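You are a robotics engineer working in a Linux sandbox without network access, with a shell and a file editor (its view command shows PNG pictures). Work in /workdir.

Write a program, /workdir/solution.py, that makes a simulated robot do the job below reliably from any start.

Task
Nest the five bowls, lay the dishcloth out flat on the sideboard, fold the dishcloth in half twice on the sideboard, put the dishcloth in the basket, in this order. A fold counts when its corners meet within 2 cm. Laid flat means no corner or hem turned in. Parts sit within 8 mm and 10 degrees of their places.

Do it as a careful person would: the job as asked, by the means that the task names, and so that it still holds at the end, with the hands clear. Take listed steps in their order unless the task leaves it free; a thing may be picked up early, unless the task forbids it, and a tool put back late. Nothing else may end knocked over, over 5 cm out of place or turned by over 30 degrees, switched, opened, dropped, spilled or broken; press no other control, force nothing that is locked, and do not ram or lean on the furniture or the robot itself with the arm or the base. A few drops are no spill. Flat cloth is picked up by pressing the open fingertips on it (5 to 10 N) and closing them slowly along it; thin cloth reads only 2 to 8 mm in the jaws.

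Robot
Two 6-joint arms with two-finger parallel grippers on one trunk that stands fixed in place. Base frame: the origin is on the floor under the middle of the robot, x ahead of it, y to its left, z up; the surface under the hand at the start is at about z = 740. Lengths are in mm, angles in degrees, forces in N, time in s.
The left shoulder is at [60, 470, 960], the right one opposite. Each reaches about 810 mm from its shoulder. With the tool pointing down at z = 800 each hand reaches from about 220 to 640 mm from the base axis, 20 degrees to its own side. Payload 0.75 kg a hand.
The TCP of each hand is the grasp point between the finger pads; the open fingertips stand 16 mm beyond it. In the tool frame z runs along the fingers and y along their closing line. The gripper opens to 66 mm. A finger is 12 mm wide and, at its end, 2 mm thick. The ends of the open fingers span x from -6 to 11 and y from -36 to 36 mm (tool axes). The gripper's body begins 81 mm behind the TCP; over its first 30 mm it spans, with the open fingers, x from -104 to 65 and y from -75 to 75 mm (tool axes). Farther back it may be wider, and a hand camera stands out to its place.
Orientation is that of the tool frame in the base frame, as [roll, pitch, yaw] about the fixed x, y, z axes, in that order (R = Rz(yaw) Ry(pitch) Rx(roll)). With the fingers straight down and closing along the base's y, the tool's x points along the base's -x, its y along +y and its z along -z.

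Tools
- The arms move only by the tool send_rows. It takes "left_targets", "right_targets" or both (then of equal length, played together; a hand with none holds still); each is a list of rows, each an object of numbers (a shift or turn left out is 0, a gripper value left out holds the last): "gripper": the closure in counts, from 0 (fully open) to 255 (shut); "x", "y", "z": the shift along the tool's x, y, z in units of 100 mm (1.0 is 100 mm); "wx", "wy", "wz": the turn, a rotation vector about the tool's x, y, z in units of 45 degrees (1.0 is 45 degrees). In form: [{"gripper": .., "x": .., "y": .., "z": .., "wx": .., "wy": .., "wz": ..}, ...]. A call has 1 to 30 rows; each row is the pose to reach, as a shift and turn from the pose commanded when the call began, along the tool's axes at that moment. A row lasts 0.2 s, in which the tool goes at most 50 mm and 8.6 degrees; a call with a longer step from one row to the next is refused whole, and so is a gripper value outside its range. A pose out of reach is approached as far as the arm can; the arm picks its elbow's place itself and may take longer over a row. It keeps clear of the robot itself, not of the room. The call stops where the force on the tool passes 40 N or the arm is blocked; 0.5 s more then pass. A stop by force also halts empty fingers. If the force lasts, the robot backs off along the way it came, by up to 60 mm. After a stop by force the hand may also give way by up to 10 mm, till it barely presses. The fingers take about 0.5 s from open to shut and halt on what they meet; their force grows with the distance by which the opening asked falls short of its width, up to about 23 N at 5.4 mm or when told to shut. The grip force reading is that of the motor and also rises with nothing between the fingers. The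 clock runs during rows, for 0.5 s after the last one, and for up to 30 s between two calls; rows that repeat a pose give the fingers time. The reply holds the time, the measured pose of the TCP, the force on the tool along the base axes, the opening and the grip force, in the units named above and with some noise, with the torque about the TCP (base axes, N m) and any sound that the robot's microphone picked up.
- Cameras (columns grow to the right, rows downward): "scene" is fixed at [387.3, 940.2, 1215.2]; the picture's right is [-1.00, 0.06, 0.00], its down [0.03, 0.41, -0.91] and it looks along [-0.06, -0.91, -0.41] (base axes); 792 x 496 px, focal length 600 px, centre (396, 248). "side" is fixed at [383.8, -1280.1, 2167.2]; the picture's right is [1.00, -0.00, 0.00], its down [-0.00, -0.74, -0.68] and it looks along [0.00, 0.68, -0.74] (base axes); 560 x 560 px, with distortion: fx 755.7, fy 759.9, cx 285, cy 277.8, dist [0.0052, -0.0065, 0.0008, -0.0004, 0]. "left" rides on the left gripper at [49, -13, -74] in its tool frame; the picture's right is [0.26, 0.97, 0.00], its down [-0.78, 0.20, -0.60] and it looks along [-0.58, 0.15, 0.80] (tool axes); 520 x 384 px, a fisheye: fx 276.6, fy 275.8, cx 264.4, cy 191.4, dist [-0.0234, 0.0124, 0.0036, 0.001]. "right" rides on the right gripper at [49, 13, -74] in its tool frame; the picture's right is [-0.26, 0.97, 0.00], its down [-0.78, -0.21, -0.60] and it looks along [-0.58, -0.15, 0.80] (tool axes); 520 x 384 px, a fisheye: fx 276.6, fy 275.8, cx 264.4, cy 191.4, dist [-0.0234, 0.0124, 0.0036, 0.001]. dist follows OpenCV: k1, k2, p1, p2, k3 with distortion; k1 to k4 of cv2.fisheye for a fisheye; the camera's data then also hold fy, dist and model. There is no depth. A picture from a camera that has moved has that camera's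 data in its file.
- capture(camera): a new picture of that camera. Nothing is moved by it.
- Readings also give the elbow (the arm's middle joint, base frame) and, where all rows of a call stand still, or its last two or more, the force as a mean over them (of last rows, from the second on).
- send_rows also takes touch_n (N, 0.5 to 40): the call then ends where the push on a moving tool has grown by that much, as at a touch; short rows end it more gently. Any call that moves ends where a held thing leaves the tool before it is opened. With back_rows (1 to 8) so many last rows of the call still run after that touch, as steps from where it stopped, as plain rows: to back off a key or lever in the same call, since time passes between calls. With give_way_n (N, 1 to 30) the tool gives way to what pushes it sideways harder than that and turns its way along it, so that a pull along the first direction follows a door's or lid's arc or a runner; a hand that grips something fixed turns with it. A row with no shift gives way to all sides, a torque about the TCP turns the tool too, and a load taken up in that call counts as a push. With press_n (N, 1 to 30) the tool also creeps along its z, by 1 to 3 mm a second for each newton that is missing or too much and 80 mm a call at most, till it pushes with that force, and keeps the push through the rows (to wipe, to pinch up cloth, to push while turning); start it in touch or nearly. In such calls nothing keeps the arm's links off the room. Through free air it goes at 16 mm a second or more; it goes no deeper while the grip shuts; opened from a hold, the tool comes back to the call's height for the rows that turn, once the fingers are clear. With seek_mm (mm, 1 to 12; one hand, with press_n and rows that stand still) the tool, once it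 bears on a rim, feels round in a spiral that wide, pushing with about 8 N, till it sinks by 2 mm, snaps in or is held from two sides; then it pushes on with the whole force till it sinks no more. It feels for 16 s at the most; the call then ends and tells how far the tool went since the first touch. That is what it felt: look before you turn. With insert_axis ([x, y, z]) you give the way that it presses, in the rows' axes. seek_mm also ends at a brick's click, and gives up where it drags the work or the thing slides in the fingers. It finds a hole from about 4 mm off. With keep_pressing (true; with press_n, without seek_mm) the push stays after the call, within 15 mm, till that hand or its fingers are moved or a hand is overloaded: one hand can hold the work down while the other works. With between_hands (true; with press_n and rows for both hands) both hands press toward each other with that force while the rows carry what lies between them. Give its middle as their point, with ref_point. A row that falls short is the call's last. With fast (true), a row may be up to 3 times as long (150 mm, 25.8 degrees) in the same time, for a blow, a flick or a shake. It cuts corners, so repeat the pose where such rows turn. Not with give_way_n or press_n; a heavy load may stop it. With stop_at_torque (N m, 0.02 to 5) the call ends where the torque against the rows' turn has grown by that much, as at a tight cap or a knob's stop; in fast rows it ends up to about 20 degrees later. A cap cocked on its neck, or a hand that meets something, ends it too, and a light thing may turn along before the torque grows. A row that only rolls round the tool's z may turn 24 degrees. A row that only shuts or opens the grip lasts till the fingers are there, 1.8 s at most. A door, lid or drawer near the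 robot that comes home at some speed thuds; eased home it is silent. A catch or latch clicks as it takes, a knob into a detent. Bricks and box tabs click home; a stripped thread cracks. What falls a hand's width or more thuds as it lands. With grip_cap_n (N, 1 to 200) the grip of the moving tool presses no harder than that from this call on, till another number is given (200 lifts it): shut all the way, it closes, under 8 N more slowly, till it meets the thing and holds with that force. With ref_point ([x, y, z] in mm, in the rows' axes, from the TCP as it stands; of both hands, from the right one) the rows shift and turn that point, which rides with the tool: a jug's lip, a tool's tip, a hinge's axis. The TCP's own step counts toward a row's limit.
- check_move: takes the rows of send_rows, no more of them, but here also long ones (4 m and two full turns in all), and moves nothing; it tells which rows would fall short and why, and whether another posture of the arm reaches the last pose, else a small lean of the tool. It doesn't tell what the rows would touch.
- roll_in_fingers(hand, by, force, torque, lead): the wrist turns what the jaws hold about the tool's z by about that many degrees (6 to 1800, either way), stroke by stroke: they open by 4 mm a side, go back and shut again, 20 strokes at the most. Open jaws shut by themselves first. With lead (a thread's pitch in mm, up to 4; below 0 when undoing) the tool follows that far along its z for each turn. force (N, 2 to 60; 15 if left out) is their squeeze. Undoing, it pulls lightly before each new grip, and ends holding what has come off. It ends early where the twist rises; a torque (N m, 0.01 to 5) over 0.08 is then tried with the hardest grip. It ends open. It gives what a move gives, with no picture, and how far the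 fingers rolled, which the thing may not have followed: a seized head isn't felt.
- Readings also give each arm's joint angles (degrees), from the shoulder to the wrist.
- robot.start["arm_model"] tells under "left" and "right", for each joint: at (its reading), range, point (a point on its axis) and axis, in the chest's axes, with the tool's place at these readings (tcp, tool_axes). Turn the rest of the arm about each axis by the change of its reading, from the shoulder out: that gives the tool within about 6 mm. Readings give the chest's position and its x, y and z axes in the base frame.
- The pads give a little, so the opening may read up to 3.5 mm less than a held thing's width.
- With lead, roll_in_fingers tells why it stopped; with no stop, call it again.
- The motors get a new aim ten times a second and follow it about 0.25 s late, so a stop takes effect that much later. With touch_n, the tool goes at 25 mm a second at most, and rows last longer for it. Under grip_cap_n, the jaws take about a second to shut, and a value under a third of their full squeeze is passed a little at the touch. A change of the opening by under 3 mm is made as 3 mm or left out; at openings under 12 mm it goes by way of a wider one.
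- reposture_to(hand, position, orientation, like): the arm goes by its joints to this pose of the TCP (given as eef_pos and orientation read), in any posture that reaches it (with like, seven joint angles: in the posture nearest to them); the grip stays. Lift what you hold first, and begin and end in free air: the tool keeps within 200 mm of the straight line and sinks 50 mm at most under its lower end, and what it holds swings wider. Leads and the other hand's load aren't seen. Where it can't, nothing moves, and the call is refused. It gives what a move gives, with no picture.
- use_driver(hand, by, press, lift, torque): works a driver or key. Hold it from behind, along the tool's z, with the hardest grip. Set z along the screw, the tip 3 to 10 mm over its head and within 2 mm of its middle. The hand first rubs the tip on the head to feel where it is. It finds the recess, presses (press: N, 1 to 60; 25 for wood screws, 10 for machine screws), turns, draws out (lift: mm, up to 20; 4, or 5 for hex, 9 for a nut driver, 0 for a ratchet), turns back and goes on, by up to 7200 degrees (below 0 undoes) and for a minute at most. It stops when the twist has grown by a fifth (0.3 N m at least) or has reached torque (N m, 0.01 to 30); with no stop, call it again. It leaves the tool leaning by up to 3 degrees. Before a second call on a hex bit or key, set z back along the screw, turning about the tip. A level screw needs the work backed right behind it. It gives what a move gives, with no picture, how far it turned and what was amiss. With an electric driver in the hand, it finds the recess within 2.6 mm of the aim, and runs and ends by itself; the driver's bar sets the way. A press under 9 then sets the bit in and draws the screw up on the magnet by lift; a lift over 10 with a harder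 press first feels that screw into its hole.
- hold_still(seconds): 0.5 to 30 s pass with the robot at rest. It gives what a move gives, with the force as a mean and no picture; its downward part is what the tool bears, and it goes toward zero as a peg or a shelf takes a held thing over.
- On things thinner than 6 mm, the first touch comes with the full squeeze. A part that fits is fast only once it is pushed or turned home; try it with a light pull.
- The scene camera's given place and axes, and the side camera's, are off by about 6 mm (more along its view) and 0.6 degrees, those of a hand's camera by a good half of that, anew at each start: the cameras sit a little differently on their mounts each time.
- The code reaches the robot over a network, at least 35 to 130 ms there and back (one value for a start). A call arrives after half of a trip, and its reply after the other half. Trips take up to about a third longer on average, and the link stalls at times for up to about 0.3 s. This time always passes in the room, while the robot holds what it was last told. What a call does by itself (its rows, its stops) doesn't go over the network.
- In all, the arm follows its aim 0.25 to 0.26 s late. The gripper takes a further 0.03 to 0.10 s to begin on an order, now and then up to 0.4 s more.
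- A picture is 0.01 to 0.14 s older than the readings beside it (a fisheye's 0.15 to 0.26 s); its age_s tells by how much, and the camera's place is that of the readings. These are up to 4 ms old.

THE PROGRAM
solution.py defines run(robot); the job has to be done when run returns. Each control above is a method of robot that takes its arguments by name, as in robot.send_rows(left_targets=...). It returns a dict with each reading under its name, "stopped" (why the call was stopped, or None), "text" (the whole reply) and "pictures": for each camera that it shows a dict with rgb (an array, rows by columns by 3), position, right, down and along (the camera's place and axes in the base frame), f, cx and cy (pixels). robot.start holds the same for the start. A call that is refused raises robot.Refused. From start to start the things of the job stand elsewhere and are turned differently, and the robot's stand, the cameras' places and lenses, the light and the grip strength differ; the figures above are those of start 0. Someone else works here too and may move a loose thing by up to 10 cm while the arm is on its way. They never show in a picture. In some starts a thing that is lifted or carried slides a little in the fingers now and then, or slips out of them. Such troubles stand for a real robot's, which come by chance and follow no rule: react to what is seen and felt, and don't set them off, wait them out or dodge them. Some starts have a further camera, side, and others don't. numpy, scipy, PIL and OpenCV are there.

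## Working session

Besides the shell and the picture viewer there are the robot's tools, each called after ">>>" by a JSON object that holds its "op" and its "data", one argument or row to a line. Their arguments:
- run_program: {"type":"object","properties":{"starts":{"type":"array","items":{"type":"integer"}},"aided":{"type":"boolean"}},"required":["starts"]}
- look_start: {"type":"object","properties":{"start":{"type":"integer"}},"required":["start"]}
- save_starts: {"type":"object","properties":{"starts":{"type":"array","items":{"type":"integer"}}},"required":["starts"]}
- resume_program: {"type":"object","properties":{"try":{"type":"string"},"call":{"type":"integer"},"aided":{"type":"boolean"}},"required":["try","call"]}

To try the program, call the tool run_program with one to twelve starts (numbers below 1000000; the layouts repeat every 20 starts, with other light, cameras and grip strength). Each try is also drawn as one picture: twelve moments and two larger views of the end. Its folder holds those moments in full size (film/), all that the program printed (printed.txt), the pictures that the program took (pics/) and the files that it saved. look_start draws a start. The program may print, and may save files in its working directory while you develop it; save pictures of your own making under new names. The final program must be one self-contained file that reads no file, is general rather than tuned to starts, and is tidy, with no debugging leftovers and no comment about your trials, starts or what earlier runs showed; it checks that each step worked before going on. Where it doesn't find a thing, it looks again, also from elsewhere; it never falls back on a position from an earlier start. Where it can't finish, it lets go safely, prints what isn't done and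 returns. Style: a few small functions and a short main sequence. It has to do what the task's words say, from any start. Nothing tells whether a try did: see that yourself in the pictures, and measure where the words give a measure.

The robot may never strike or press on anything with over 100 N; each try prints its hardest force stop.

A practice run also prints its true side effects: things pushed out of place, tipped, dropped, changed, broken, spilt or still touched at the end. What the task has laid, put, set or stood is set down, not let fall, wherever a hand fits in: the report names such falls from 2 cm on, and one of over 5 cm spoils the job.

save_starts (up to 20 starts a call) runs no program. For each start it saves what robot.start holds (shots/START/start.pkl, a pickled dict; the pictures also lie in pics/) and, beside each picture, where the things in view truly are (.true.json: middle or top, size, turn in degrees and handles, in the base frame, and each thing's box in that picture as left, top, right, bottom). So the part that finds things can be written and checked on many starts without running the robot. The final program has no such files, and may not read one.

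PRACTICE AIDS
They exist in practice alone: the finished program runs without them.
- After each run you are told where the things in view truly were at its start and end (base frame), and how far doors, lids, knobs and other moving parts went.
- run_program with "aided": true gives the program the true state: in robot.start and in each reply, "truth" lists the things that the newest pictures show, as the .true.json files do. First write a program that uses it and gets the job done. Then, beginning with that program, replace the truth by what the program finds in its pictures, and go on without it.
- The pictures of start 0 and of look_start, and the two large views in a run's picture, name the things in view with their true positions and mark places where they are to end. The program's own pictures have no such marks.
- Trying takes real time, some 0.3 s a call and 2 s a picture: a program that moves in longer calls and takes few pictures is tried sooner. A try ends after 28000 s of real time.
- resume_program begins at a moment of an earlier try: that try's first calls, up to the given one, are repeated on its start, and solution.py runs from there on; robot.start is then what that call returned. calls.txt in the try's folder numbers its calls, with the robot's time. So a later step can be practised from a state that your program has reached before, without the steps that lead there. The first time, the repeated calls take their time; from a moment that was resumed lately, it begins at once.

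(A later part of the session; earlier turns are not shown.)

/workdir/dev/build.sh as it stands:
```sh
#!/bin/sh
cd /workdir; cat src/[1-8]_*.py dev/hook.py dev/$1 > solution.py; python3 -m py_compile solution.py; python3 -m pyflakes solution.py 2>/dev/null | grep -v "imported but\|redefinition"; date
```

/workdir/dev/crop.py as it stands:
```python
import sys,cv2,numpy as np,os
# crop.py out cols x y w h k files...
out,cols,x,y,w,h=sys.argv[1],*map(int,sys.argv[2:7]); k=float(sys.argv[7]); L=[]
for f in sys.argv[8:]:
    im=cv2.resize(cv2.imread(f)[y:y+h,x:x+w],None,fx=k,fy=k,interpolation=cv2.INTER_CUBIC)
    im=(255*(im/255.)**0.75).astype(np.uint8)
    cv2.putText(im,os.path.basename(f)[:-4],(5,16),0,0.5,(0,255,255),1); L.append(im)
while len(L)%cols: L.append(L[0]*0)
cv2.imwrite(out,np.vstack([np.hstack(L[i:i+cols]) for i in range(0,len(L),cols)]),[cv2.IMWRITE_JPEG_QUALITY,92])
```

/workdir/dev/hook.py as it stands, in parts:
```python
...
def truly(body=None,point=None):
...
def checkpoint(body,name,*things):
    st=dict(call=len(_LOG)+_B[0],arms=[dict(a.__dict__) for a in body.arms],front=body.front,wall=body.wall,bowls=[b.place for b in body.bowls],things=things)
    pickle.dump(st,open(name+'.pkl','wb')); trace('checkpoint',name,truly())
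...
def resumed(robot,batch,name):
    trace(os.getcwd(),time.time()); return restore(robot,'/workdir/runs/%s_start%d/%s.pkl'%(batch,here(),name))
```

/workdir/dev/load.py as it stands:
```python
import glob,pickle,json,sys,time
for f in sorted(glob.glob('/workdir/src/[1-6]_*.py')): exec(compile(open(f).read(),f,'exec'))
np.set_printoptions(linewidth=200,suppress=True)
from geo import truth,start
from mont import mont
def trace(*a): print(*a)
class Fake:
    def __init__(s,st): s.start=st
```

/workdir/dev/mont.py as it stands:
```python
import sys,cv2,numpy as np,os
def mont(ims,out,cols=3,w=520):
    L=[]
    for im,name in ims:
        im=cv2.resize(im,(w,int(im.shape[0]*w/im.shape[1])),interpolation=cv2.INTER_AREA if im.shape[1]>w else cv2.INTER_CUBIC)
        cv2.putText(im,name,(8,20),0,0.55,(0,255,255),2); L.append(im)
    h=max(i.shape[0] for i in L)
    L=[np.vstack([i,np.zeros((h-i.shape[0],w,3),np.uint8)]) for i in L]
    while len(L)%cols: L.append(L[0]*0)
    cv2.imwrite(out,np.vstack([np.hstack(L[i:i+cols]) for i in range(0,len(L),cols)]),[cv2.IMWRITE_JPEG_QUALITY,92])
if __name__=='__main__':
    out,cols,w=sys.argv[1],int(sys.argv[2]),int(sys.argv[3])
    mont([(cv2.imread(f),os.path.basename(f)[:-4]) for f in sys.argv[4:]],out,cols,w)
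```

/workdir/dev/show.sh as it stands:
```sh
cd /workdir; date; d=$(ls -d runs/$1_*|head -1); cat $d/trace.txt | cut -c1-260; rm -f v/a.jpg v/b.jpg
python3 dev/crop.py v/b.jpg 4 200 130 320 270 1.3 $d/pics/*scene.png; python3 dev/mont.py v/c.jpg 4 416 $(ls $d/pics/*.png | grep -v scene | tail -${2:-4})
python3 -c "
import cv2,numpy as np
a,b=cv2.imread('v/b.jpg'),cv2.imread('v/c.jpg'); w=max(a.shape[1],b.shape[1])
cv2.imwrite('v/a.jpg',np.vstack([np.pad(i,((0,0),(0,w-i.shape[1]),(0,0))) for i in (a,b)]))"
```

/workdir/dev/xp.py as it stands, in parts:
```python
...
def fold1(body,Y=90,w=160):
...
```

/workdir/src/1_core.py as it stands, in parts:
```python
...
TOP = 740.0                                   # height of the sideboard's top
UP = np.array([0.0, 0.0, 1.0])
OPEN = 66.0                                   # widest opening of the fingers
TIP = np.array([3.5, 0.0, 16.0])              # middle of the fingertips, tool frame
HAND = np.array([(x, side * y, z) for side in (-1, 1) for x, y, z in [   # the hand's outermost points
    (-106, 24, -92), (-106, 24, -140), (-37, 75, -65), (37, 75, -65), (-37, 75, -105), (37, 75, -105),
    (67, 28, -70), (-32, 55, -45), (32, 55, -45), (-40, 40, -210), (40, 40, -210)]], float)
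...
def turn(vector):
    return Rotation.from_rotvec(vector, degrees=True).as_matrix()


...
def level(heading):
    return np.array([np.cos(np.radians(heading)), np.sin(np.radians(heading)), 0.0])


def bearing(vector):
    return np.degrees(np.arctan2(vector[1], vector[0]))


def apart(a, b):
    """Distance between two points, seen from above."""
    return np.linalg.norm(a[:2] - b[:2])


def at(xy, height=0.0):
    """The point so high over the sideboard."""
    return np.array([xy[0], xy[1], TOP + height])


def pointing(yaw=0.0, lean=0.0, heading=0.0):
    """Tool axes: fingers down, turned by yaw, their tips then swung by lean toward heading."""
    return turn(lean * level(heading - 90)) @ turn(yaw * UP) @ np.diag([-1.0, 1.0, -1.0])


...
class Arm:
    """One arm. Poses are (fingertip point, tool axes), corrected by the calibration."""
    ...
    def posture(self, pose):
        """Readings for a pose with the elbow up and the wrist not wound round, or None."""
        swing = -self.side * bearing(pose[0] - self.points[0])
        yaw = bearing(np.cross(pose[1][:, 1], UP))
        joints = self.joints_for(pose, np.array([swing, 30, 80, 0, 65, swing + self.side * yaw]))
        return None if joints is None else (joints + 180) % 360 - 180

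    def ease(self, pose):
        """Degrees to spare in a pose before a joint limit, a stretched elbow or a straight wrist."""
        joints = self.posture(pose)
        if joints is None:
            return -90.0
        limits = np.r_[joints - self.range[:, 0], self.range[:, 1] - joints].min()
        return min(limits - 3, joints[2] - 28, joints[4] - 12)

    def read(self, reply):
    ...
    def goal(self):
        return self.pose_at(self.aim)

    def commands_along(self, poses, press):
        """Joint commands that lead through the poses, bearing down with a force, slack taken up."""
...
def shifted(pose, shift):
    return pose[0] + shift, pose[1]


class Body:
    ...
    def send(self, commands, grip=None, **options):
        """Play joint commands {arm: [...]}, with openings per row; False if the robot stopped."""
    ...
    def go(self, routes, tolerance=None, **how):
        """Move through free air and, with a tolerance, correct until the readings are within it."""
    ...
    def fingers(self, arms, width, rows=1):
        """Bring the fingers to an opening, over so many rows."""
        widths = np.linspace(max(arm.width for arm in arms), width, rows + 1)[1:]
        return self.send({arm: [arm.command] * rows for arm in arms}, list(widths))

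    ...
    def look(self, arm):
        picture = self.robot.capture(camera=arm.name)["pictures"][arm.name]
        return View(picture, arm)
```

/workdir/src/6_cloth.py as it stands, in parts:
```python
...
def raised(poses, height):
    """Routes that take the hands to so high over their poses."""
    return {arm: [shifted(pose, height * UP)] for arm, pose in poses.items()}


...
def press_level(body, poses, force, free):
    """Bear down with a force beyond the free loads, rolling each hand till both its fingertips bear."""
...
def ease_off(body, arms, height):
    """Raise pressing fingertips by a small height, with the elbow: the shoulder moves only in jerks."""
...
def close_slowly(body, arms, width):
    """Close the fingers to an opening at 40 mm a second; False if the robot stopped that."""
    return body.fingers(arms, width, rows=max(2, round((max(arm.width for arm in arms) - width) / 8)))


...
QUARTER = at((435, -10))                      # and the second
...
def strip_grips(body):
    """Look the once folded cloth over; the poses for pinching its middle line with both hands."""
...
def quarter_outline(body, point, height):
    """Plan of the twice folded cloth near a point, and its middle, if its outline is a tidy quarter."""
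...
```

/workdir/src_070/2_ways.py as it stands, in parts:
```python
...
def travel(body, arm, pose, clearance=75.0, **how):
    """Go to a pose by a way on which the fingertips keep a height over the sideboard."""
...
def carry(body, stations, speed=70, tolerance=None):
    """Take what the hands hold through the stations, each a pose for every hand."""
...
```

```bash
cd /workdir && sh dev/show.sh 078 4 | tail -25
```

```text
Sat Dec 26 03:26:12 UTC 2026
0 #0 /workdir/runs/078_start115 1798254478.657989
366 #251 corner 45 [468. 130.] [478. 134.] True err3 [-2, 2]
370 #253 corner -45 [ 468. -230.] [ 474. -225.] True err1 [-1, 0]
374 #256 FOLD1 358 144 -0.6 | GAPS [6, -3, 1] [2, 3, 1] NL [474, 135, 741] NR [475, -225, 741] top 757 open 0.51
374 #256 border [0.  2.6 0. ]
374 #256 border [-0.  -3.2  0. ]
391 #269 press [([-0.7, -1.2, -0.7], 9.1, -0.3), ([-0.1, -1.6, 0.2], 10.7, 0.06)]
395 #270 stroke [(35.2, 14.0), (34.0, 7.9)] | GAPS [4, -1, 1] [2, 3, 1] NL [480, 118, 741] NR [476, -208, 741] top 765 open 0.47
398 #272 turned [[-1.9, -1.1, 0.4], [-0.2, -1.0, -0.3]] | GAPS [0, -4, 1] [3, 0, 1] NL [576, -3, 741] NR [295, -162, 741] top 764 open 0.47
409 #283 press [([0.2, -0.5, -0.9], 9.4, 0.05), ([-0.1, -1.3, 0.2], 5.3, -0.05)]
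413 #284 stroke [(35.5, 3.6), (35.5, 5.1)] | GAPS [-5, 0, 2] [4, 0, 1] NL [568, -22, 741] NR [304, -153, 741] top 775 open 0.43
417 #288 shut 3.2 | GAPS [-7, 0, 2] [2, 0, 1] NL [568, -16, 741] NR [302, -149, 741] top 778 open 0.42
417 #289 checkpoint tent | GAPS [-7, 0, 2] [2, 0, 1] NL [568, -16, 741] NR [302, -149, 741] top 778 open 0.42
423 #294 up | GAPS [-8, -1, 2] [2, 0, 1] NL [563, -13, 741] NR [307, -145, 741] top 802 open 0.41
437 #303 pre [  23.   53.   77.   63.   65. -142.]
441 #307 in | GAPS [-9, -1, 2] [3, 0, 1] NL [563, -13, 741] NR [307, -145, 741] top 806 open 0.41
444 #311 shut 1.8 | GAPS [-9, -1, 2] [3, 0, 1] NL [563, -13, 741] NR [307, -145, 741] top 811 open 0.41
455 #319 hang | GAPS [-39, -37, 20] [-26, -44, 31] NL [274, -4, 741] NR [233, -11, 758] top 950 open 0.10
465 #326 low [[0.2, -0.2, 3.5], [-0.4, -0.2, -3.5]] | GAPS [38, -55, 1] [21, -54, 1] NL [242, 31, 740] NR [272, 8, 742] top 780 open 0.26
469 #329 checkpoint fold2 | GAPS [41, -56, 0] [24, -52, 0] NL [242, 30, 741] NR [272, 5, 742] top 774 open 0.28
477 #332 QUARTER [360.  26.] [157. 218.] 86 24977 | GAPS [41, -56, 0] [24, -52, 0] NL [242, 30, 741] NR [272, 5, 742] top 774 open 0.28
477 #333 UNFINISHED the second fold did not come out even
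```

View /workdir/v/a.jpg

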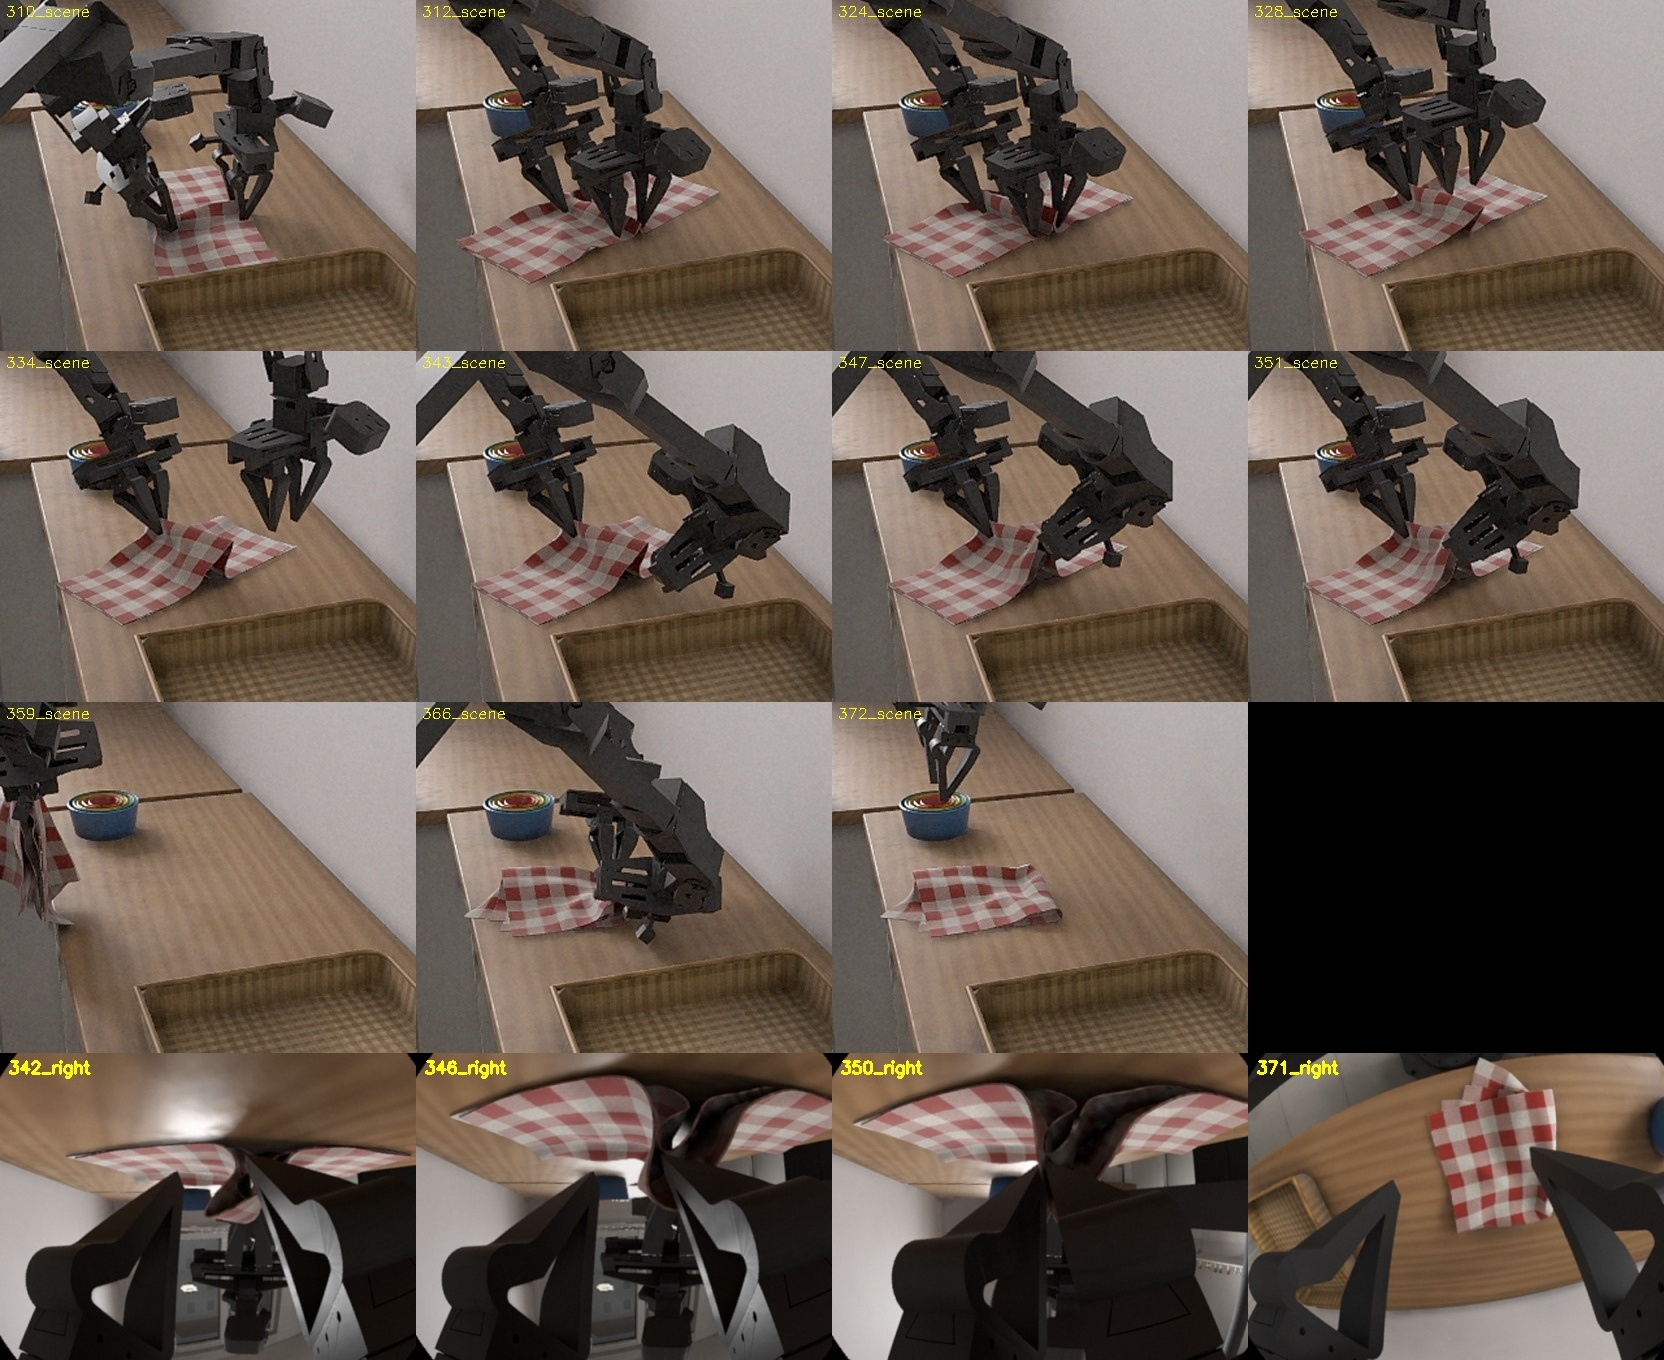

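```bash
cd /workdir && cat > dev/n9.py <<'E'
def vary(robot): V.update(shots=('turned','pre','in','L','rolled','shut','hang','low','QUARTER'))
def blade(point,heading,dip,roll,width,ref=(3.5,16)):
    """Pose with a point of the under finger's face at `point`."""
    axes=pointing(heading+180,90-dip,heading+180)@turn([0,0,-roll])
    return point+axes@(TIP-[ref[0],width/2,ref[1]]),axes
W=60
def job(body):
    left,right=body.arms
    poses=strip_grips(body)
    travel(body,right,shifted(poses[right],30*UP),clearance=60,width=OPEN)
    travel(body,left,shifted(poses[left],np.array([0,130,40])),clearance=60,width=OPEN,rest=0)
    body.go({left:[shifted(poses[left],30*UP)]},speed=90)
    body.go(raised(poses,14),speed=80,tolerance=1.2)
    body.go(raised(poses,4),speed=30)
    free={arm:arm.load for arm in poses}
    press_level(body,poses,5,free)
    close_slowly(body,body.arms,46)
    trace('stroke',[(arm.width,round(arm.load-free[arm],1)) for arm in body.arms],truly(body))
    near,far=poses[left][0],poses[right][0]
    middle,facing=(near+far)/2,bearing(far-near); H=-78; centre=np.array([425,15,middle[2]])
    def swung(pose,share):
        spin=turn(share*(H-facing)*UP)
        return middle+share*(centre-middle)+spin@(pose[0]-middle),spin@pose[1]
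    body.go({arm:[swung(arm.goal,s) for s in (.25,.5,.75,1)] for arm in poses},speed=40,press=5)
    trace('turned',[(arm.pose[0]-arm.goal[0]).round(1).tolist() for arm in body.arms],truly(body))
    near,far=left.pose[0],right.pose[0]; out=level(H); hem=at(far+17*out)
    body.go({right:[shifted(right.goal,45*UP),(at(far+110*out,110),pointing(H))]},speed=90,rest=0)
    travel(body,right,blade(hem+50*out+50*UP,H,40,42,W),clearance=100,width=W,rest=0)
    body.go({right:[blade(hem+16*out+14*UP,H,40,42,W)]},speed=70,tolerance=1.2,rest=2)
    body.look(right); trace('pre',right.joints.round(),truly(body))
    checkpoint(body,'tent',near,hem,H,free[left])
    finish(body,near,hem,H,free[left])
def finish(body,near,hem,H,free):
    left,right=body.arms; out=level(H)
    body.go({right:[blade(hem+10*out+4*UP,H,40,42,W)]},speed=30,press=1.5,rest=2)
    trace('down',(right.pose[0]-right.goal[0]).round(1)); body.look(right)
    body.go({right:[blade(hem-12*out+4*UP,H,40,42,W)]},speed=25,press=1.5,rest=2)
    trace('mid',(right.pose[0]-right.goal[0]).round(1)); body.look(right)
    body.go({right:[blade(hem-24*out+11*UP,H,36,42,W)]},speed=25,rest=2)
    body.look(right); trace('in',(right.pose[0]-right.goal[0]).round(1),truly(body))
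    pose=left.goal
    press_level(body,{left:pose},5,{left:free}); close_slowly(body,[left],33); ease_off(body,[left],5)
    for _ in range(3):
        if close_slowly(body,[left],0): break
    trace('L',left.width)
    edge=hem-3*out; ref=(-7,-12)
    body.go({left:[(at(near,28),pointing(H,33,H))],right:[blade(edge+46*UP,H,32,30,W,ref)]},speed=40,rest=2)
    body.look(right); trace('rolled',right.joints.round(),truly(body))
    shares=np.linspace(0,1,9)[1:]
    commands,right.aim,right.lead=right.commands_along([blade(edge+46*UP,H,32,30,W*(1-s),ref) for s in shares],0)
    body.send({right:commands},list(W*(1-shares))); body.fingers([right],0,rows=2)
    body.look(right); trace('shut',right.width,truly(body))
    span=apart(near,hem)
    def station(xy,height,heading,roll=0,dip=32):
        tip=at(xy,height)-span/2*level(heading); spin=turn([0,roll,0])
        g=blade(tip+(span-2)*level(heading)+4*level(heading+90)+18*UP,heading,dip,8,0,ref)
        return {left:(tip,spin@pointing(heading,33,heading)),right:(tip+spin@(g[0]-tip),spin@g[1])}
    middle=(near+hem)/2; x,y,gap=*QUARTER[:2],body.front-19
    carry(body,[station(middle,110,H),station(middle-[20,0,0],195,H-5),station((320,y+10),195,-88),station((gap,y),195,-90)],tolerance=2.5)
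    body.robot.hold_still(seconds=1)
    trace('hang',truly(body)); body.look(right)
    carry(body,[station((ahead,y),height,-90,roll,dip) for ahead,height,roll,dip in ((gap,170,10,32),(gap,125,16,32),(290,75,18,34),(340,38,20,36),(x-15,18,20,38),(x,12,15,40))],speed=60)
    trace('low',[(arm.pose[0]-arm.goal[0]).round(1).tolist() for arm in body.arms],truly(body)); body.look(right)
    body.fingers(body.arms,14)
    body.go({right:[shifted(right.goal,np.array([0,-40,3])),shifted(right.goal,np.array([0,-60,60]))],left:[shifted(left.goal,-s*left.goal[1][:,2]) for s in (30,70)]},speed=50)
    checkpoint(body,'fold2')
    quarter_outline(body,QUARTER-[70,0,0],5)
def main(robot):
    body,_=resumed(robot,'070','fold1')
    try: job(body)
    except Unfinished as why: trace('UNFINISHED',why)
E
cd dev && cat > t9.py <<'E'
from load import *
import pickle
V={}; exec(open('n9.py').read())
st=pickle.load(open('/workdir/runs/070_start115/fold1.pkl','rb')); arms={}
for dd in st['arms']:
    a=Arm.__new__(Arm); a.__dict__.update(dd); arms[a.name]=a
R,L=arms['right'],arms['left']
def pts(p): return p[0]+(HAND-TIP)@p[1].T
def low(p): return round(pts(p)[:,2].min()-TOP)
def minx(p): return round(pts(p)[:,0].min())
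H=-78; out=level(H); hem=at((425,15))+62*out; ref=(-7,-12); edge=hem-3*out
for p in (blade(hem+50*out+50*UP,H,40,42,W),blade(hem+10*out+4*UP,H,40,42,W),blade(hem-24*out+11*UP,H,36,42,W),blade(edge+46*UP,H,32,30,W,ref),blade(edge+46*UP,H,32,30,0,ref)): print(p[0].round(),round(R.ease(p)),low(p),R.posture(p).round(),(p[0]+p[1]@([3.5,W/2,16]-TIP)-hem).round())
span=107
def station(xy,height,heading,roll=0,dip=32):
    tip=at(xy,height)-span/2*level(heading); spin=turn([0,roll,0])
    g=blade(tip+(span-2)*level(heading)+4*level(heading+90)+18*UP,heading,dip,8,0,ref)
    return {L:(tip,spin@pointing(heading,33,heading)),R:(tip+spin@(g[0]-tip),spin@g[1])}
gap=230;x=435
for s in [station((425,7),110,H),station((405,7),195,H-5),station((320,0),195,-88),station((230,-10),195,-90)]+[station((a,-10),h,-90,r,d) for a,h,r,d in ((gap,170,10,32),(gap,125,16,32),(290,75,18,34),(340,38,20,36),(x-15,18,20,38),(x,12,15,40))]:
    print([(round(a.ease(p)),low(p),minx(p),p[0].round().tolist()) for a,p in s.items()], R.posture(s[R]).round())
E
python3 t9.py
```

```text
[467. -77. 805.] 13 60 [  27.   46.   81.   63.   56. -159.] [ 10. -49.  50.]
[459. -38. 759.] 13 14 [  32.   54.   75.   67.   52. -159.] [  2. -10.   4.]
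[452.  -6. 767.] 11 14 [  34.   56.   72.   71.   52. -160.] [-5. 23. 11.]
[462. -10. 776.] 10 23 [  32.   57.   71.   75.   56. -150.] [ 1. 23. 23.]
[438. -23. 763.] 13 10 [  33.   54.   80.   79.   54. -158.] [-23.   9.  11.]
[(21, 146, 321, [414.0, 59.0, 850.0]), (23, 93, 370, [437.0, -24.0, 844.0])] [  32.   44.   82.   73.   56. -126.]
[(35, 231, 313, [398.0, 60.0, 935.0]), (38, 178, 342, [414.0, -25.0, 929.0])] [  35.   29.   90.   71.   52. -116.]
[(30, 231, 240, [318.0, 53.0, 935.0]), (28, 178, 249, [327.0, -33.0, 929.0])] [  43.   16.  112.   85.   40. -125.]
[(24, 231, 155, [230.0, 44.0, 935.0]), (18, 178, 156, [235.0, -43.0, 929.0])] [  54.    5.  129.  102.   30. -135.]
[(29, 196, 165, [230.0, 44.0, 910.0]), (25, 153, 167, [234.0, -43.0, 903.0])] [  51.   11.  127.  101.   37. -130.]
[(29, 144, 172, [230.0, 44.0, 865.0]), (31, 104, 168, [234.0, -43.0, 858.0])] [  50.   20.  127.  107.   43. -136.]
[(33, 92, 234, [290.0, 44.0, 815.0]), (34, 55, 230, [293.0, -44.0, 807.0])] [  42.   33.  116.   98.   47. -133.]
[(27, 53, 287, [340.0, 44.0, 778.0]), (24, 20, 282, [343.0, -45.0, 770.0])] [  37.   43.  104.   89.   50. -126.]
[(14, 33, 367, [420.0, 44.0, 758.0]), (14, 3, 362, [423.0, -46.0, 749.0])] [  32.   53.   83.   75.   54. -113.]
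[(14, 32, 375, [435.0, 44.0, 752.0]), (13, 3, 376, [438.0, -47.0, 743.0])] [  32.   54.   81.   72.   51. -114.]
```

```bash
cd /workdir && sed -i 's/((gap,170,10,32),(gap,125,16,32),(290,75,18,34),(340,38,20,36),(x-15,18,20,38),(x,12,15,40))/((gap,175,10,32),(gap,140,16,32),(290,82,18,34),(340,45,20,36),(x-15,25,20,38),(x,20,15,40))/' dev/n9.py && sh dev/build.sh n9.py
```

```text
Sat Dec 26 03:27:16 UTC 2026
```

>>> {"op": "resume_program", "data": {
  "try": "070_start115",
  "call": 249,
  "aided": true
}}

```text
start 115: the program ran to its end; ended at 463 s after 72 calls; force stops 0; side effects: none; picture: runs/079_start115/film.png
truly, at the start (base frame, mm): blue prep bowl middle [358.0, 226.0, 765.0], turned -93.0 degrees; green prep bowl middle [552.0, 358.0, 763.0], turned -93.0 degrees; yellow prep bowl middle [417.0, 358.0, 761.0], turned -78.0 degrees; orange prep bowl middle [481.0, 238.0, 759.0], turned -82.0 degrees; red prep bowl middle [537.0, 131.0, 757.0], turned -105.0 degrees; dishcloth middle [417.0, -28.0, 753.0], its own corners [[337.0, 77.0, 741.0], [332.0, -116.0, 741.0], [520.0, -131.0, 751.0], [513.0, 60.0, 741.0]], 40% lying open; sideboard top [448.0, -30.0, 740.0], turned 90.0 degrees; cloth basket top [440.0, -355.0, 744.0], turned -90.0 degrees; basket middle [440.0, -355.0, 762.0], turned -90.0 degrees
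truly, at the end (base frame, mm): blue prep bowl middle [359.0, 317.0, 765.0], turned -94.0 degrees; green prep bowl middle [360.0, 319.0, 767.0], turned -97.0 degrees; yellow prep bowl middle [358.0, 318.0, 769.0], turned -82.0 degrees; orange prep bowl middle [359.0, 321.0, 771.0], turned -55.0 degrees; red prep bowl middle [360.0, 319.0, 773.0], turned -170.0 degrees; dishcloth middle [357.0, 26.0, 751.0], its own corners [[336.0, 33.0, 741.0], [247.0, 70.0, 740.0], [306.0, -63.0, 743.0], [295.0, -81.0, 741.0]], 33% lying open; sideboard top [448.0, -30.0, 740.0], turned 90.0 degrees; cloth basket top [440.0, -355.0, 744.0], turned -90.0 degrees; basket middle [440.0, -355.0, 762.0], turned -90.0 degrees
```

```bash
cd /workdir && sh dev/show.sh 079 12 | tail -22
```

```text
374 #256 border [0. 2. 0.]
374 #256 border [-0.  -3.8  0. ]
390 #268 press [([0.6, -0.5, -0.2], 4.7, 0.11), ([0.3, -1.3, 0.4], 6.0, -0.03)]
392 #269 stroke [(44.2, 5.6), (44.8, -1.4)] | GAPS [5, -7, 2] [2, 2, 1] NL [474, 129, 741] NR [478, -215, 741] top 758 open 0.49
397 #270 turned [[-1.1, -3.1, -0.0], [2.4, -2.0, 0.1]] | GAPS [-8, -12, 1] [3, -1, 1] NL [613, 8, 741] NR [275, -67, 741] top 758 open 0.49
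410 #277 pre [  31.   52.   76.   66.   53. -159.] | GAPS [-8, -12, 1] [3, -1, 1] NL [614, 8, 741] NR [275, -67, 741] top 758 open 0.49
410 #278 checkpoint tent | GAPS [-8, -12, 1] [3, -1, 1] NL [614, 8, 741] NR [275, -67, 741] top 758 open 0.49
412 #279 down [ 2.1 -1.7  1.5]
414 #281 mid [ 7.7 -6.1  1.9]
416 #284 in [1.2 0.2 0.4] | GAPS [-8, -12, 1] [3, -1, 1] NL [614, 8, 741] NR [275, -67, 741] top 765 open 0.48
417 #286 press [([-0.4, -3.0, 0.0], 6.3, -0.07)]
419 #287 ease [(0.0, -0.1)]
420 #288 ease [(1.7, 0.0)]
421 #289 ease [(4.4, 0.0)]
422 #290 L 2.0
424 #293 rolled [  32.   57.   70.   74.   56. -150.] | GAPS [-11, -10, 3] [14, -4, 2] NL [616, 10, 741] NR [280, -53, 741] top 783 open 0.46
428 #297 shut 1.8 | GAPS [-22, -19, 0] [14, -4, 2] NL [616, 7, 741] NR [280, -53, 741] top 787 open 0.46
439 #305 hang | [[310, 49, 741], [220, 79, 736], [213, -29, 786], [241, -71, 772]] top 948 open 0.15
449 #313 low [[-0.5, -0.6, -2.3], [-0.3, 1.3, 4.3]] | [[336, 33, 741], [249, 71, 741], [307, -61, 743], [295, -81, 741]] top 786 open 0.30
454 #317 checkpoint fold2 | [[336, 33, 741], [247, 70, 740], [306, -63, 743], [295, -81, 741]] top 776 open 0.33
462 #320 QUARTER [359.  29.] [199. 214.] 7 28522 | [[336, 33, 741], [247, 70, 740], [306, -63, 743], [295, -81, 741]] top 776 open 0.33
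462 #321 UNFINISHED the second fold did not come out even
```

View /workdir/v/a.jpg

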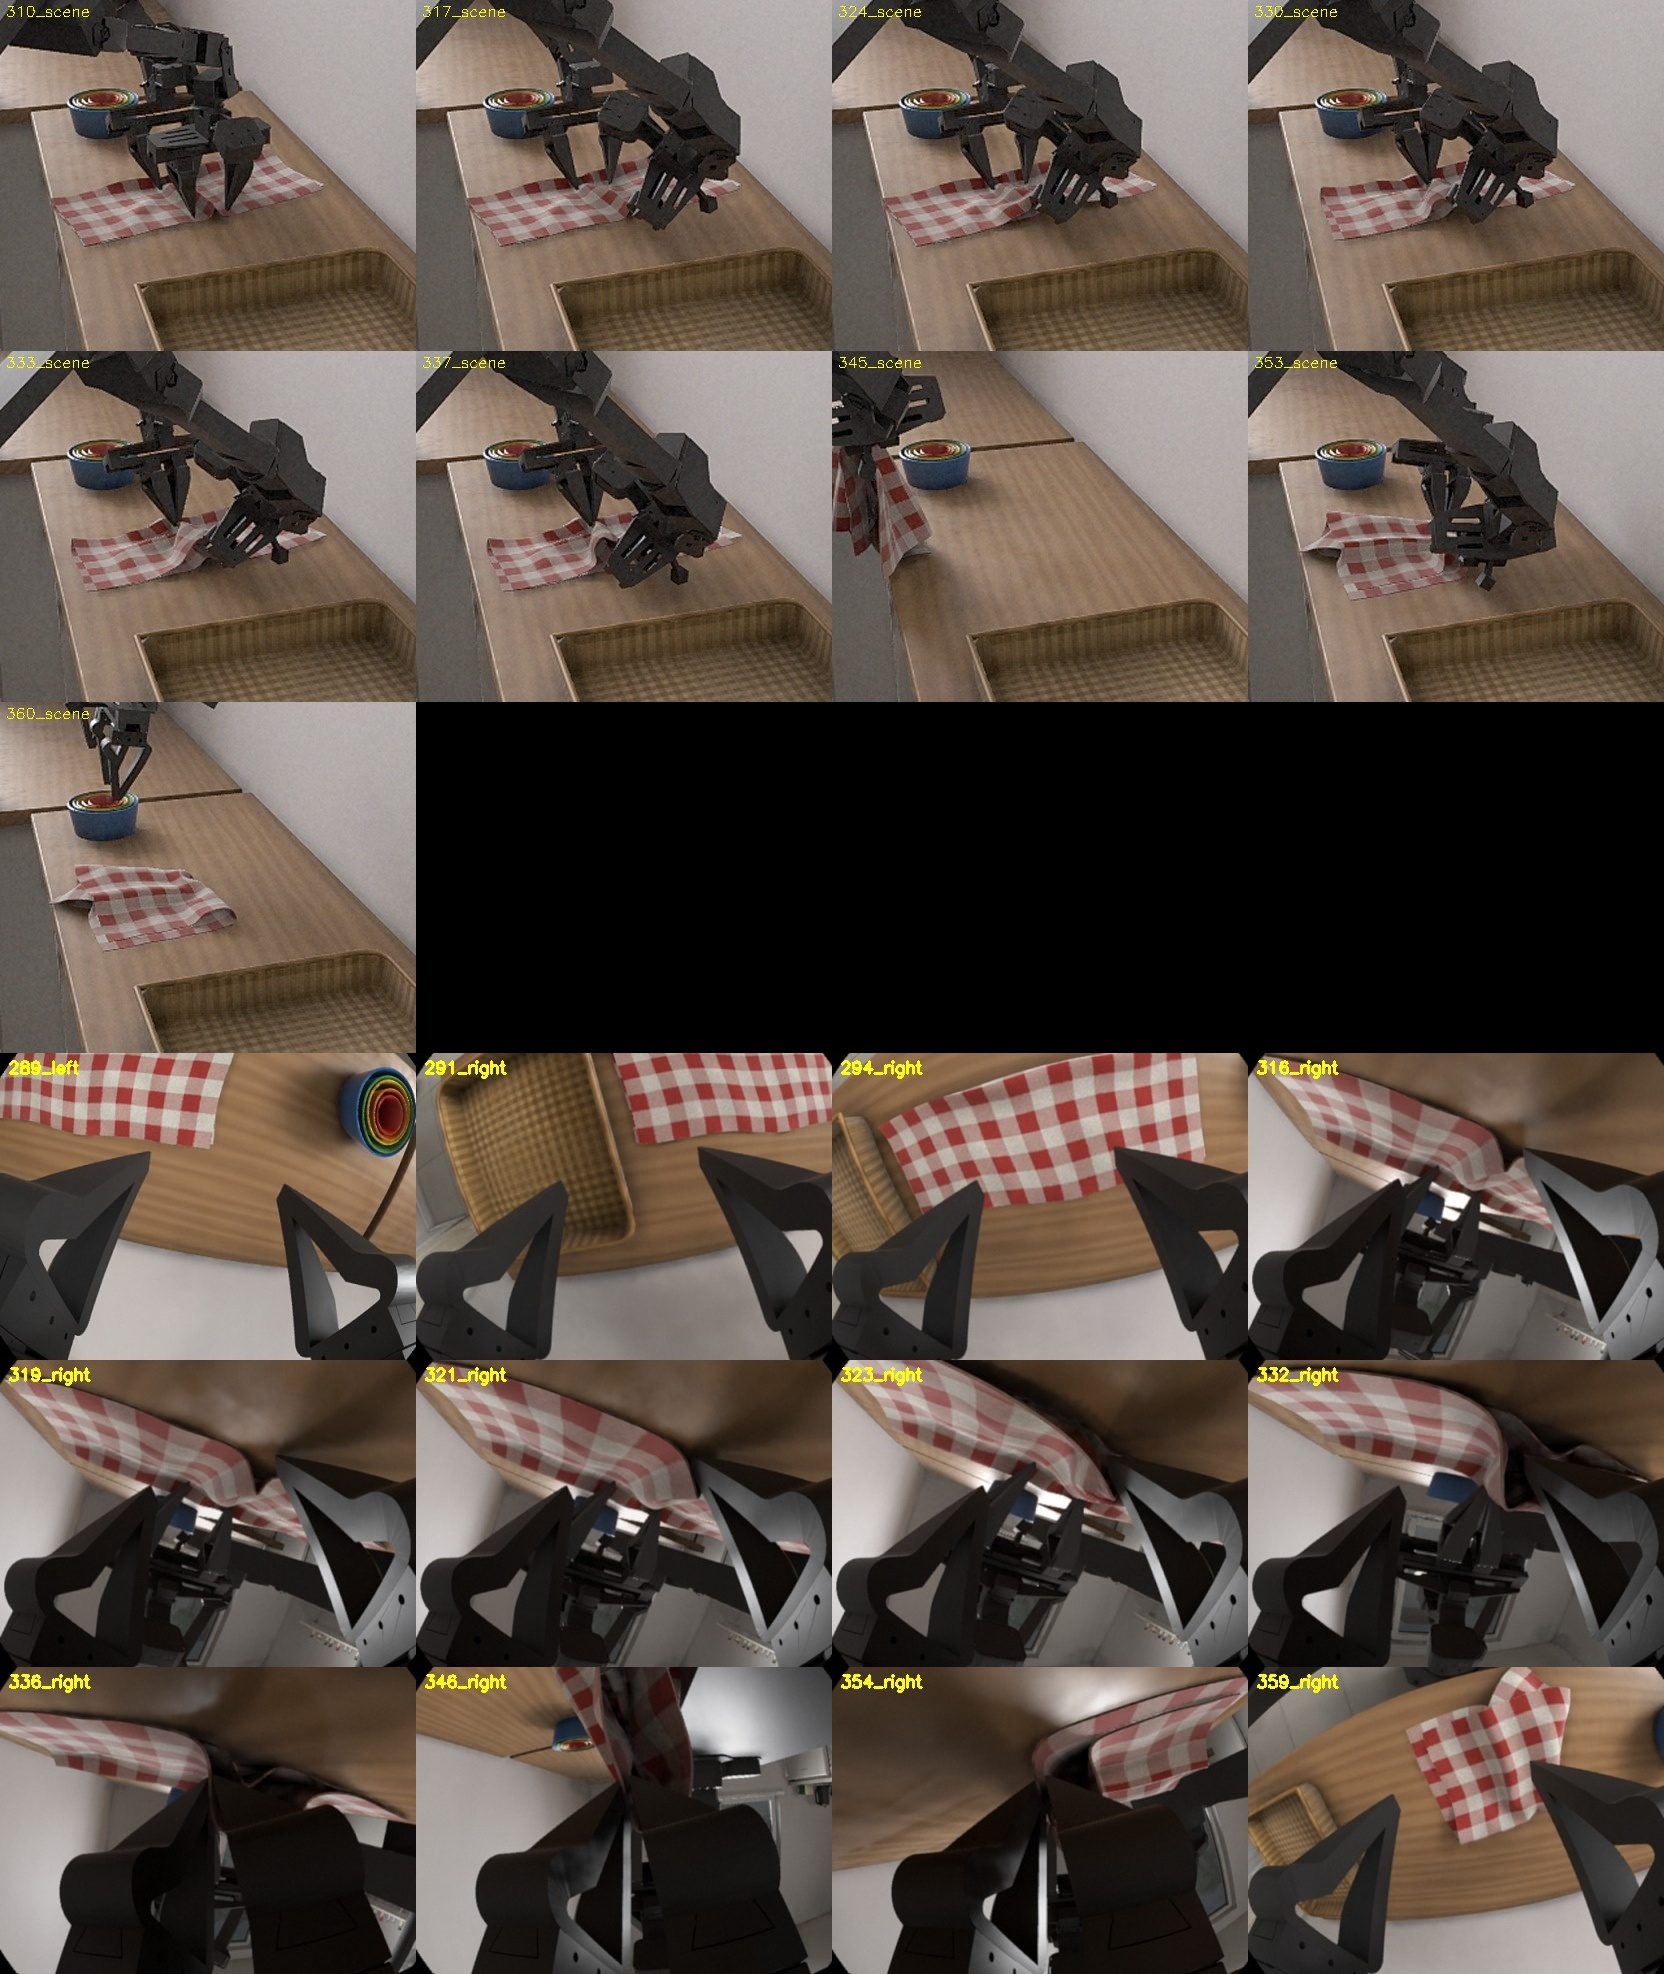

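```bash
cd /workdir && d=runs/079_start115/pics; python3 dev/crop.py v/a.jpg 3 250 50 200 160 2.7 $d/316_right.png $d/319_right.png $d/321_right.png $d/323_right.png $d/332_right.png $d/336_right.png
```

```text
(no output)
```

View /workdir/v/a.jpg

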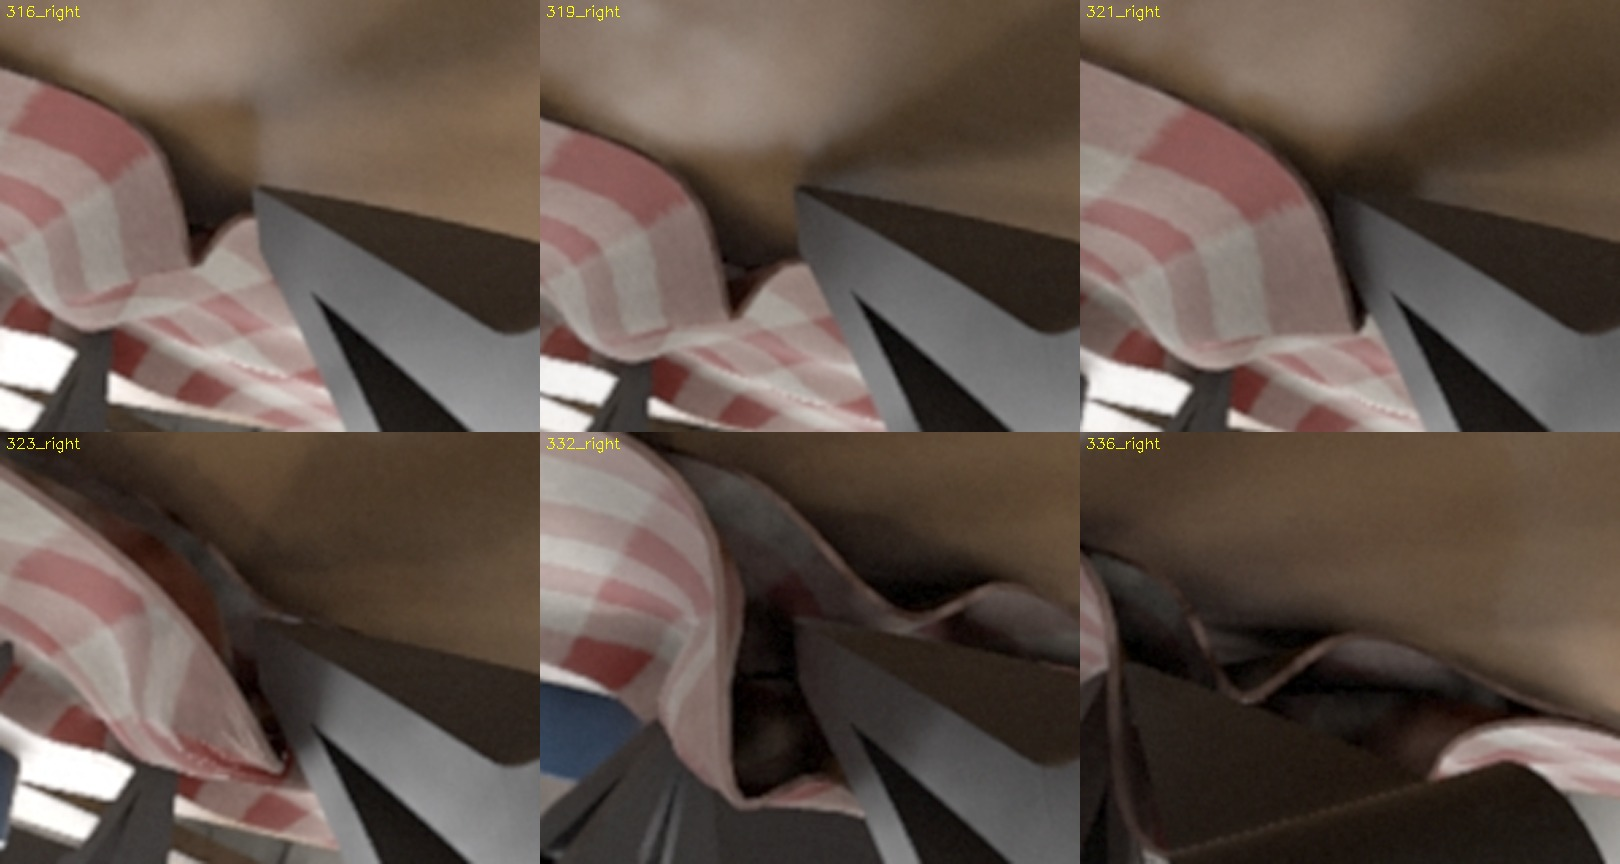

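```bash
cd /workdir && python3 - <<'E'
s=open('dev/n9.py').read()
a=s.index("    press_level(body,poses,5,free)"); b=s.index("    near,far=left.pose[0]")
s=s[:a]+'''    press_level(body,poses,4,free)
    near,far=poses[left][0],poses[right][0]
    middle,facing=(near+far)/2,bearing(far-near); H=-78; centre=np.array([428,15,middle[2]])
    def swung(pose,share):
        spin=turn(share*(H-facing)*UP)
        return middle+share*(centre-middle)+spin@(pose[0]-middle),spin@pose[1]
    body.go({arm:[swung(arm.goal,s) for s in (.25,.5,.75,1)] for arm in poses},speed=40,press=3)
    trace('turned',[(arm.pose[0]-arm.goal[0]).round(1).tolist() for arm in body.arms],truly(body))
    poses={arm:swung(pose,1) for arm,pose in poses.items()}
    poses={arm:(at(arm.pose[0],pose[0][2]-TOP),pose[1]) for arm,pose in poses.items()}
    body.go(raised(poses,14),speed=40,tolerance=1.2)
    body.go(raised(poses,4),speed=30)
    free={arm:arm.load for arm in poses}
    for _ in range(3):
        press_level(body,poses,5,free)
        close_slowly(body,body.arms,45)
        if max(arm.width for arm in poses)<51: break
    trace('stroke',[(arm.width,round(arm.load-free[arm],1)) for arm in body.arms],truly(body))
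'''+s[b:]
a=s.index("    body.go({right:[blade(hem-12*out"); b=s.index("    pose=left.goal")
s=s[:a]+'''    body.go({right:[blade(hem-16*out+4.5*UP,H,40,42,W)]},speed=25,press=.5,rest=2)
    trace('mid',(right.pose[0]-right.goal[0]).round(1)); body.look(right)
    body.go({right:[blade(hem-32*out+4.5*UP,H,39,42,W)]},speed=25,press=.5,rest=2)
    trace('deep',(right.pose[0]-right.goal[0]).round(1)); body.look(right)
    body.go({right:[blade(hem-32*out+11*UP,H,36,42,W)]},speed=25,rest=2)
    body.look(right); trace('in',(right.pose[0]-right.goal[0]).round(1),truly(body))
'''+s[b:]
s=s.replace("edge=hem-3*out; ref=(-7,-12)","edge=hem-3*out; ref=(-7,-16)").replace("'turned','pre'","'turned','stroke','pre'")
open('dev/n10.py','w').write(s)
E
sh dev/build.sh n10.py
```

```text
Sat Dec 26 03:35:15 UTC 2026
```

>>> {"op": "resume_program", "data": {
  "try": "070_start115",
  "call": 249,
  "aided": true
}}

```text
start 115: the program ran to its end; ended at 479 s after 89 calls; force stops 0; side effects: none; picture: runs/080_start115/film.png
truly, at the start (base frame, mm): blue prep bowl middle [358.0, 226.0, 765.0], turned -93.0 degrees; green prep bowl middle [552.0, 358.0, 763.0], turned -93.0 degrees; yellow prep bowl middle [417.0, 358.0, 761.0], turned -78.0 degrees; orange prep bowl middle [481.0, 238.0, 759.0], turned -82.0 degrees; red prep bowl middle [537.0, 131.0, 757.0], turned -105.0 degrees; dishcloth middle [417.0, -28.0, 753.0], its own corners [[337.0, 77.0, 741.0], [332.0, -116.0, 741.0], [520.0, -131.0, 751.0], [513.0, 60.0, 741.0]], 40% lying open; sideboard top [448.0, -30.0, 740.0], turned 90.0 degrees; cloth basket top [440.0, -355.0, 744.0], turned -90.0 degrees; basket middle [440.0, -355.0, 762.0], turned -90.0 degrees
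truly, at the end (base frame, mm): blue prep bowl middle [359.0, 317.0, 765.0], turned -94.0 degrees; green prep bowl middle [360.0, 319.0, 767.0], turned -97.0 degrees; yellow prep bowl middle [358.0, 318.0, 769.0], turned -82.0 degrees; orange prep bowl middle [359.0, 321.0, 771.0], turned -55.0 degrees; red prep bowl middle [360.0, 319.0, 773.0], turned -170.0 degrees; dishcloth middle [372.0, 19.0, 745.0], its own corners [[271.0, -21.0, 741.0], [279.0, -46.0, 741.0], [305.0, -76.0, 741.0], [296.0, -35.0, 741.0]], 31% lying open; sideboard top [448.0, -30.0, 740.0], turned 90.0 degrees; cloth basket top [440.0, -355.0, 744.0], turned -90.0 degrees; basket middle [440.0, -355.0, 762.0], turned -90.0 degrees
```

```bash
cd /workdir && sh dev/show.sh 080 12 | tail -24
```

```text
390 #268 press [([0.6, -1.9, -0.6], 11.1, -0.21), ([0.5, 0.2, 0.3], 6.5, -0.21)]
394 #269 turned [[-3.1, -1.5, 0.2], [2.6, -2.3, -0.0]] | GAPS [0, -7, 1] [4, -1, 1] NL [614, 25, 741] NR [272, -76, 741] top 758 open 0.51
404 #280 press [([-0.7, -0.7, -1.1], 14.2, -0.04), ([0.6, 0.3, -0.1], 4.1, -0.15)]
406 #281 stroke [(44.2, 4.4), (44.8, 13.2)] | GAPS [-2, -10, 1] [3, -1, 1] NL [605, 17, 741] NR [280, -71, 741] top 763 open 0.48
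422 #290 pre [  31.   53.   75.   65.   53. -159.] | GAPS [-2, -10, 1] [4, -1, 1] NL [605, 17, 741] NR [279, -71, 741] top 763 open 0.48
422 #291 checkpoint tent | GAPS [-2, -10, 1] [4, -1, 1] NL [605, 17, 741] NR [279, -71, 741] top 763 open 0.48
424 #292 down [ 2.1 -1.6  1.5]
426 #294 mid [ 4.7 -3.1  1.1]
428 #296 deep [ 4.1 -2.3  1.1]
429 #299 in [-0.   0.5 -1.1] | GAPS [-2, -10, 1] [3, -1, 1] NL [605, 17, 741] NR [280, -71, 741] top 773 open 0.47
430 #301 press [([1.8, 0.2, 0.0], 5.3, -0.23)]
432 #302 ease [(0.0, -0.1)]
433 #303 ease [(0.3, -0.3)]
434 #304 ease [(1.5, -0.4)]
435 #305 ease [(3.3, -0.4)]
436 #306 ease [(5.2, -0.3)]
439 #307 L 3.0
441 #310 rolled [  32.   58.   69.   74.   56. -149.] | GAPS [-8, -5, 2] [3, -1, 1] NL [593, 23, 741] NR [287, -61, 741] top 782 open 0.44
444 #314 shut 2.0 | GAPS [-8, -6, 3] [4, -2, 1] NL [590, 21, 741] NR [287, -61, 741] top 785 open 0.44
456 #322 hang | SPREAD 74.2 at [235, -28, 770] [[11, 22, -16], [9, 0, -6], [-32, -28, 18], [12, 8, 4]] top 951 open 0.09
465 #330 low [[-0.8, 0.2, 1.1], [-1.3, 3.3, 1.8]] | SPREAD 64.1 at [286, -43, 741] [[-16, 24, 0], [-8, -1, 0], [17, -31, 0], [8, 9, 0]] top 783 open 0.28
470 #334 checkpoint fold2 | SPREAD 64.7 at [288, -44, 741] [[-17, 24, 0], [-9, -2, 0], [17, -32, 0], [8, 10, 0]] top 770 open 0.31
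479 #337 QUARTER [370.  17.] [205. 179.] 1 27025 | SPREAD 64.7 at [288, -44, 741] [[-17, 24, 0], [-9, -2, 0], [17, -32, 0], [8, 10, 0]] top 770 open 0.31
479 #338 UNFINISHED the second fold did not come out even
```

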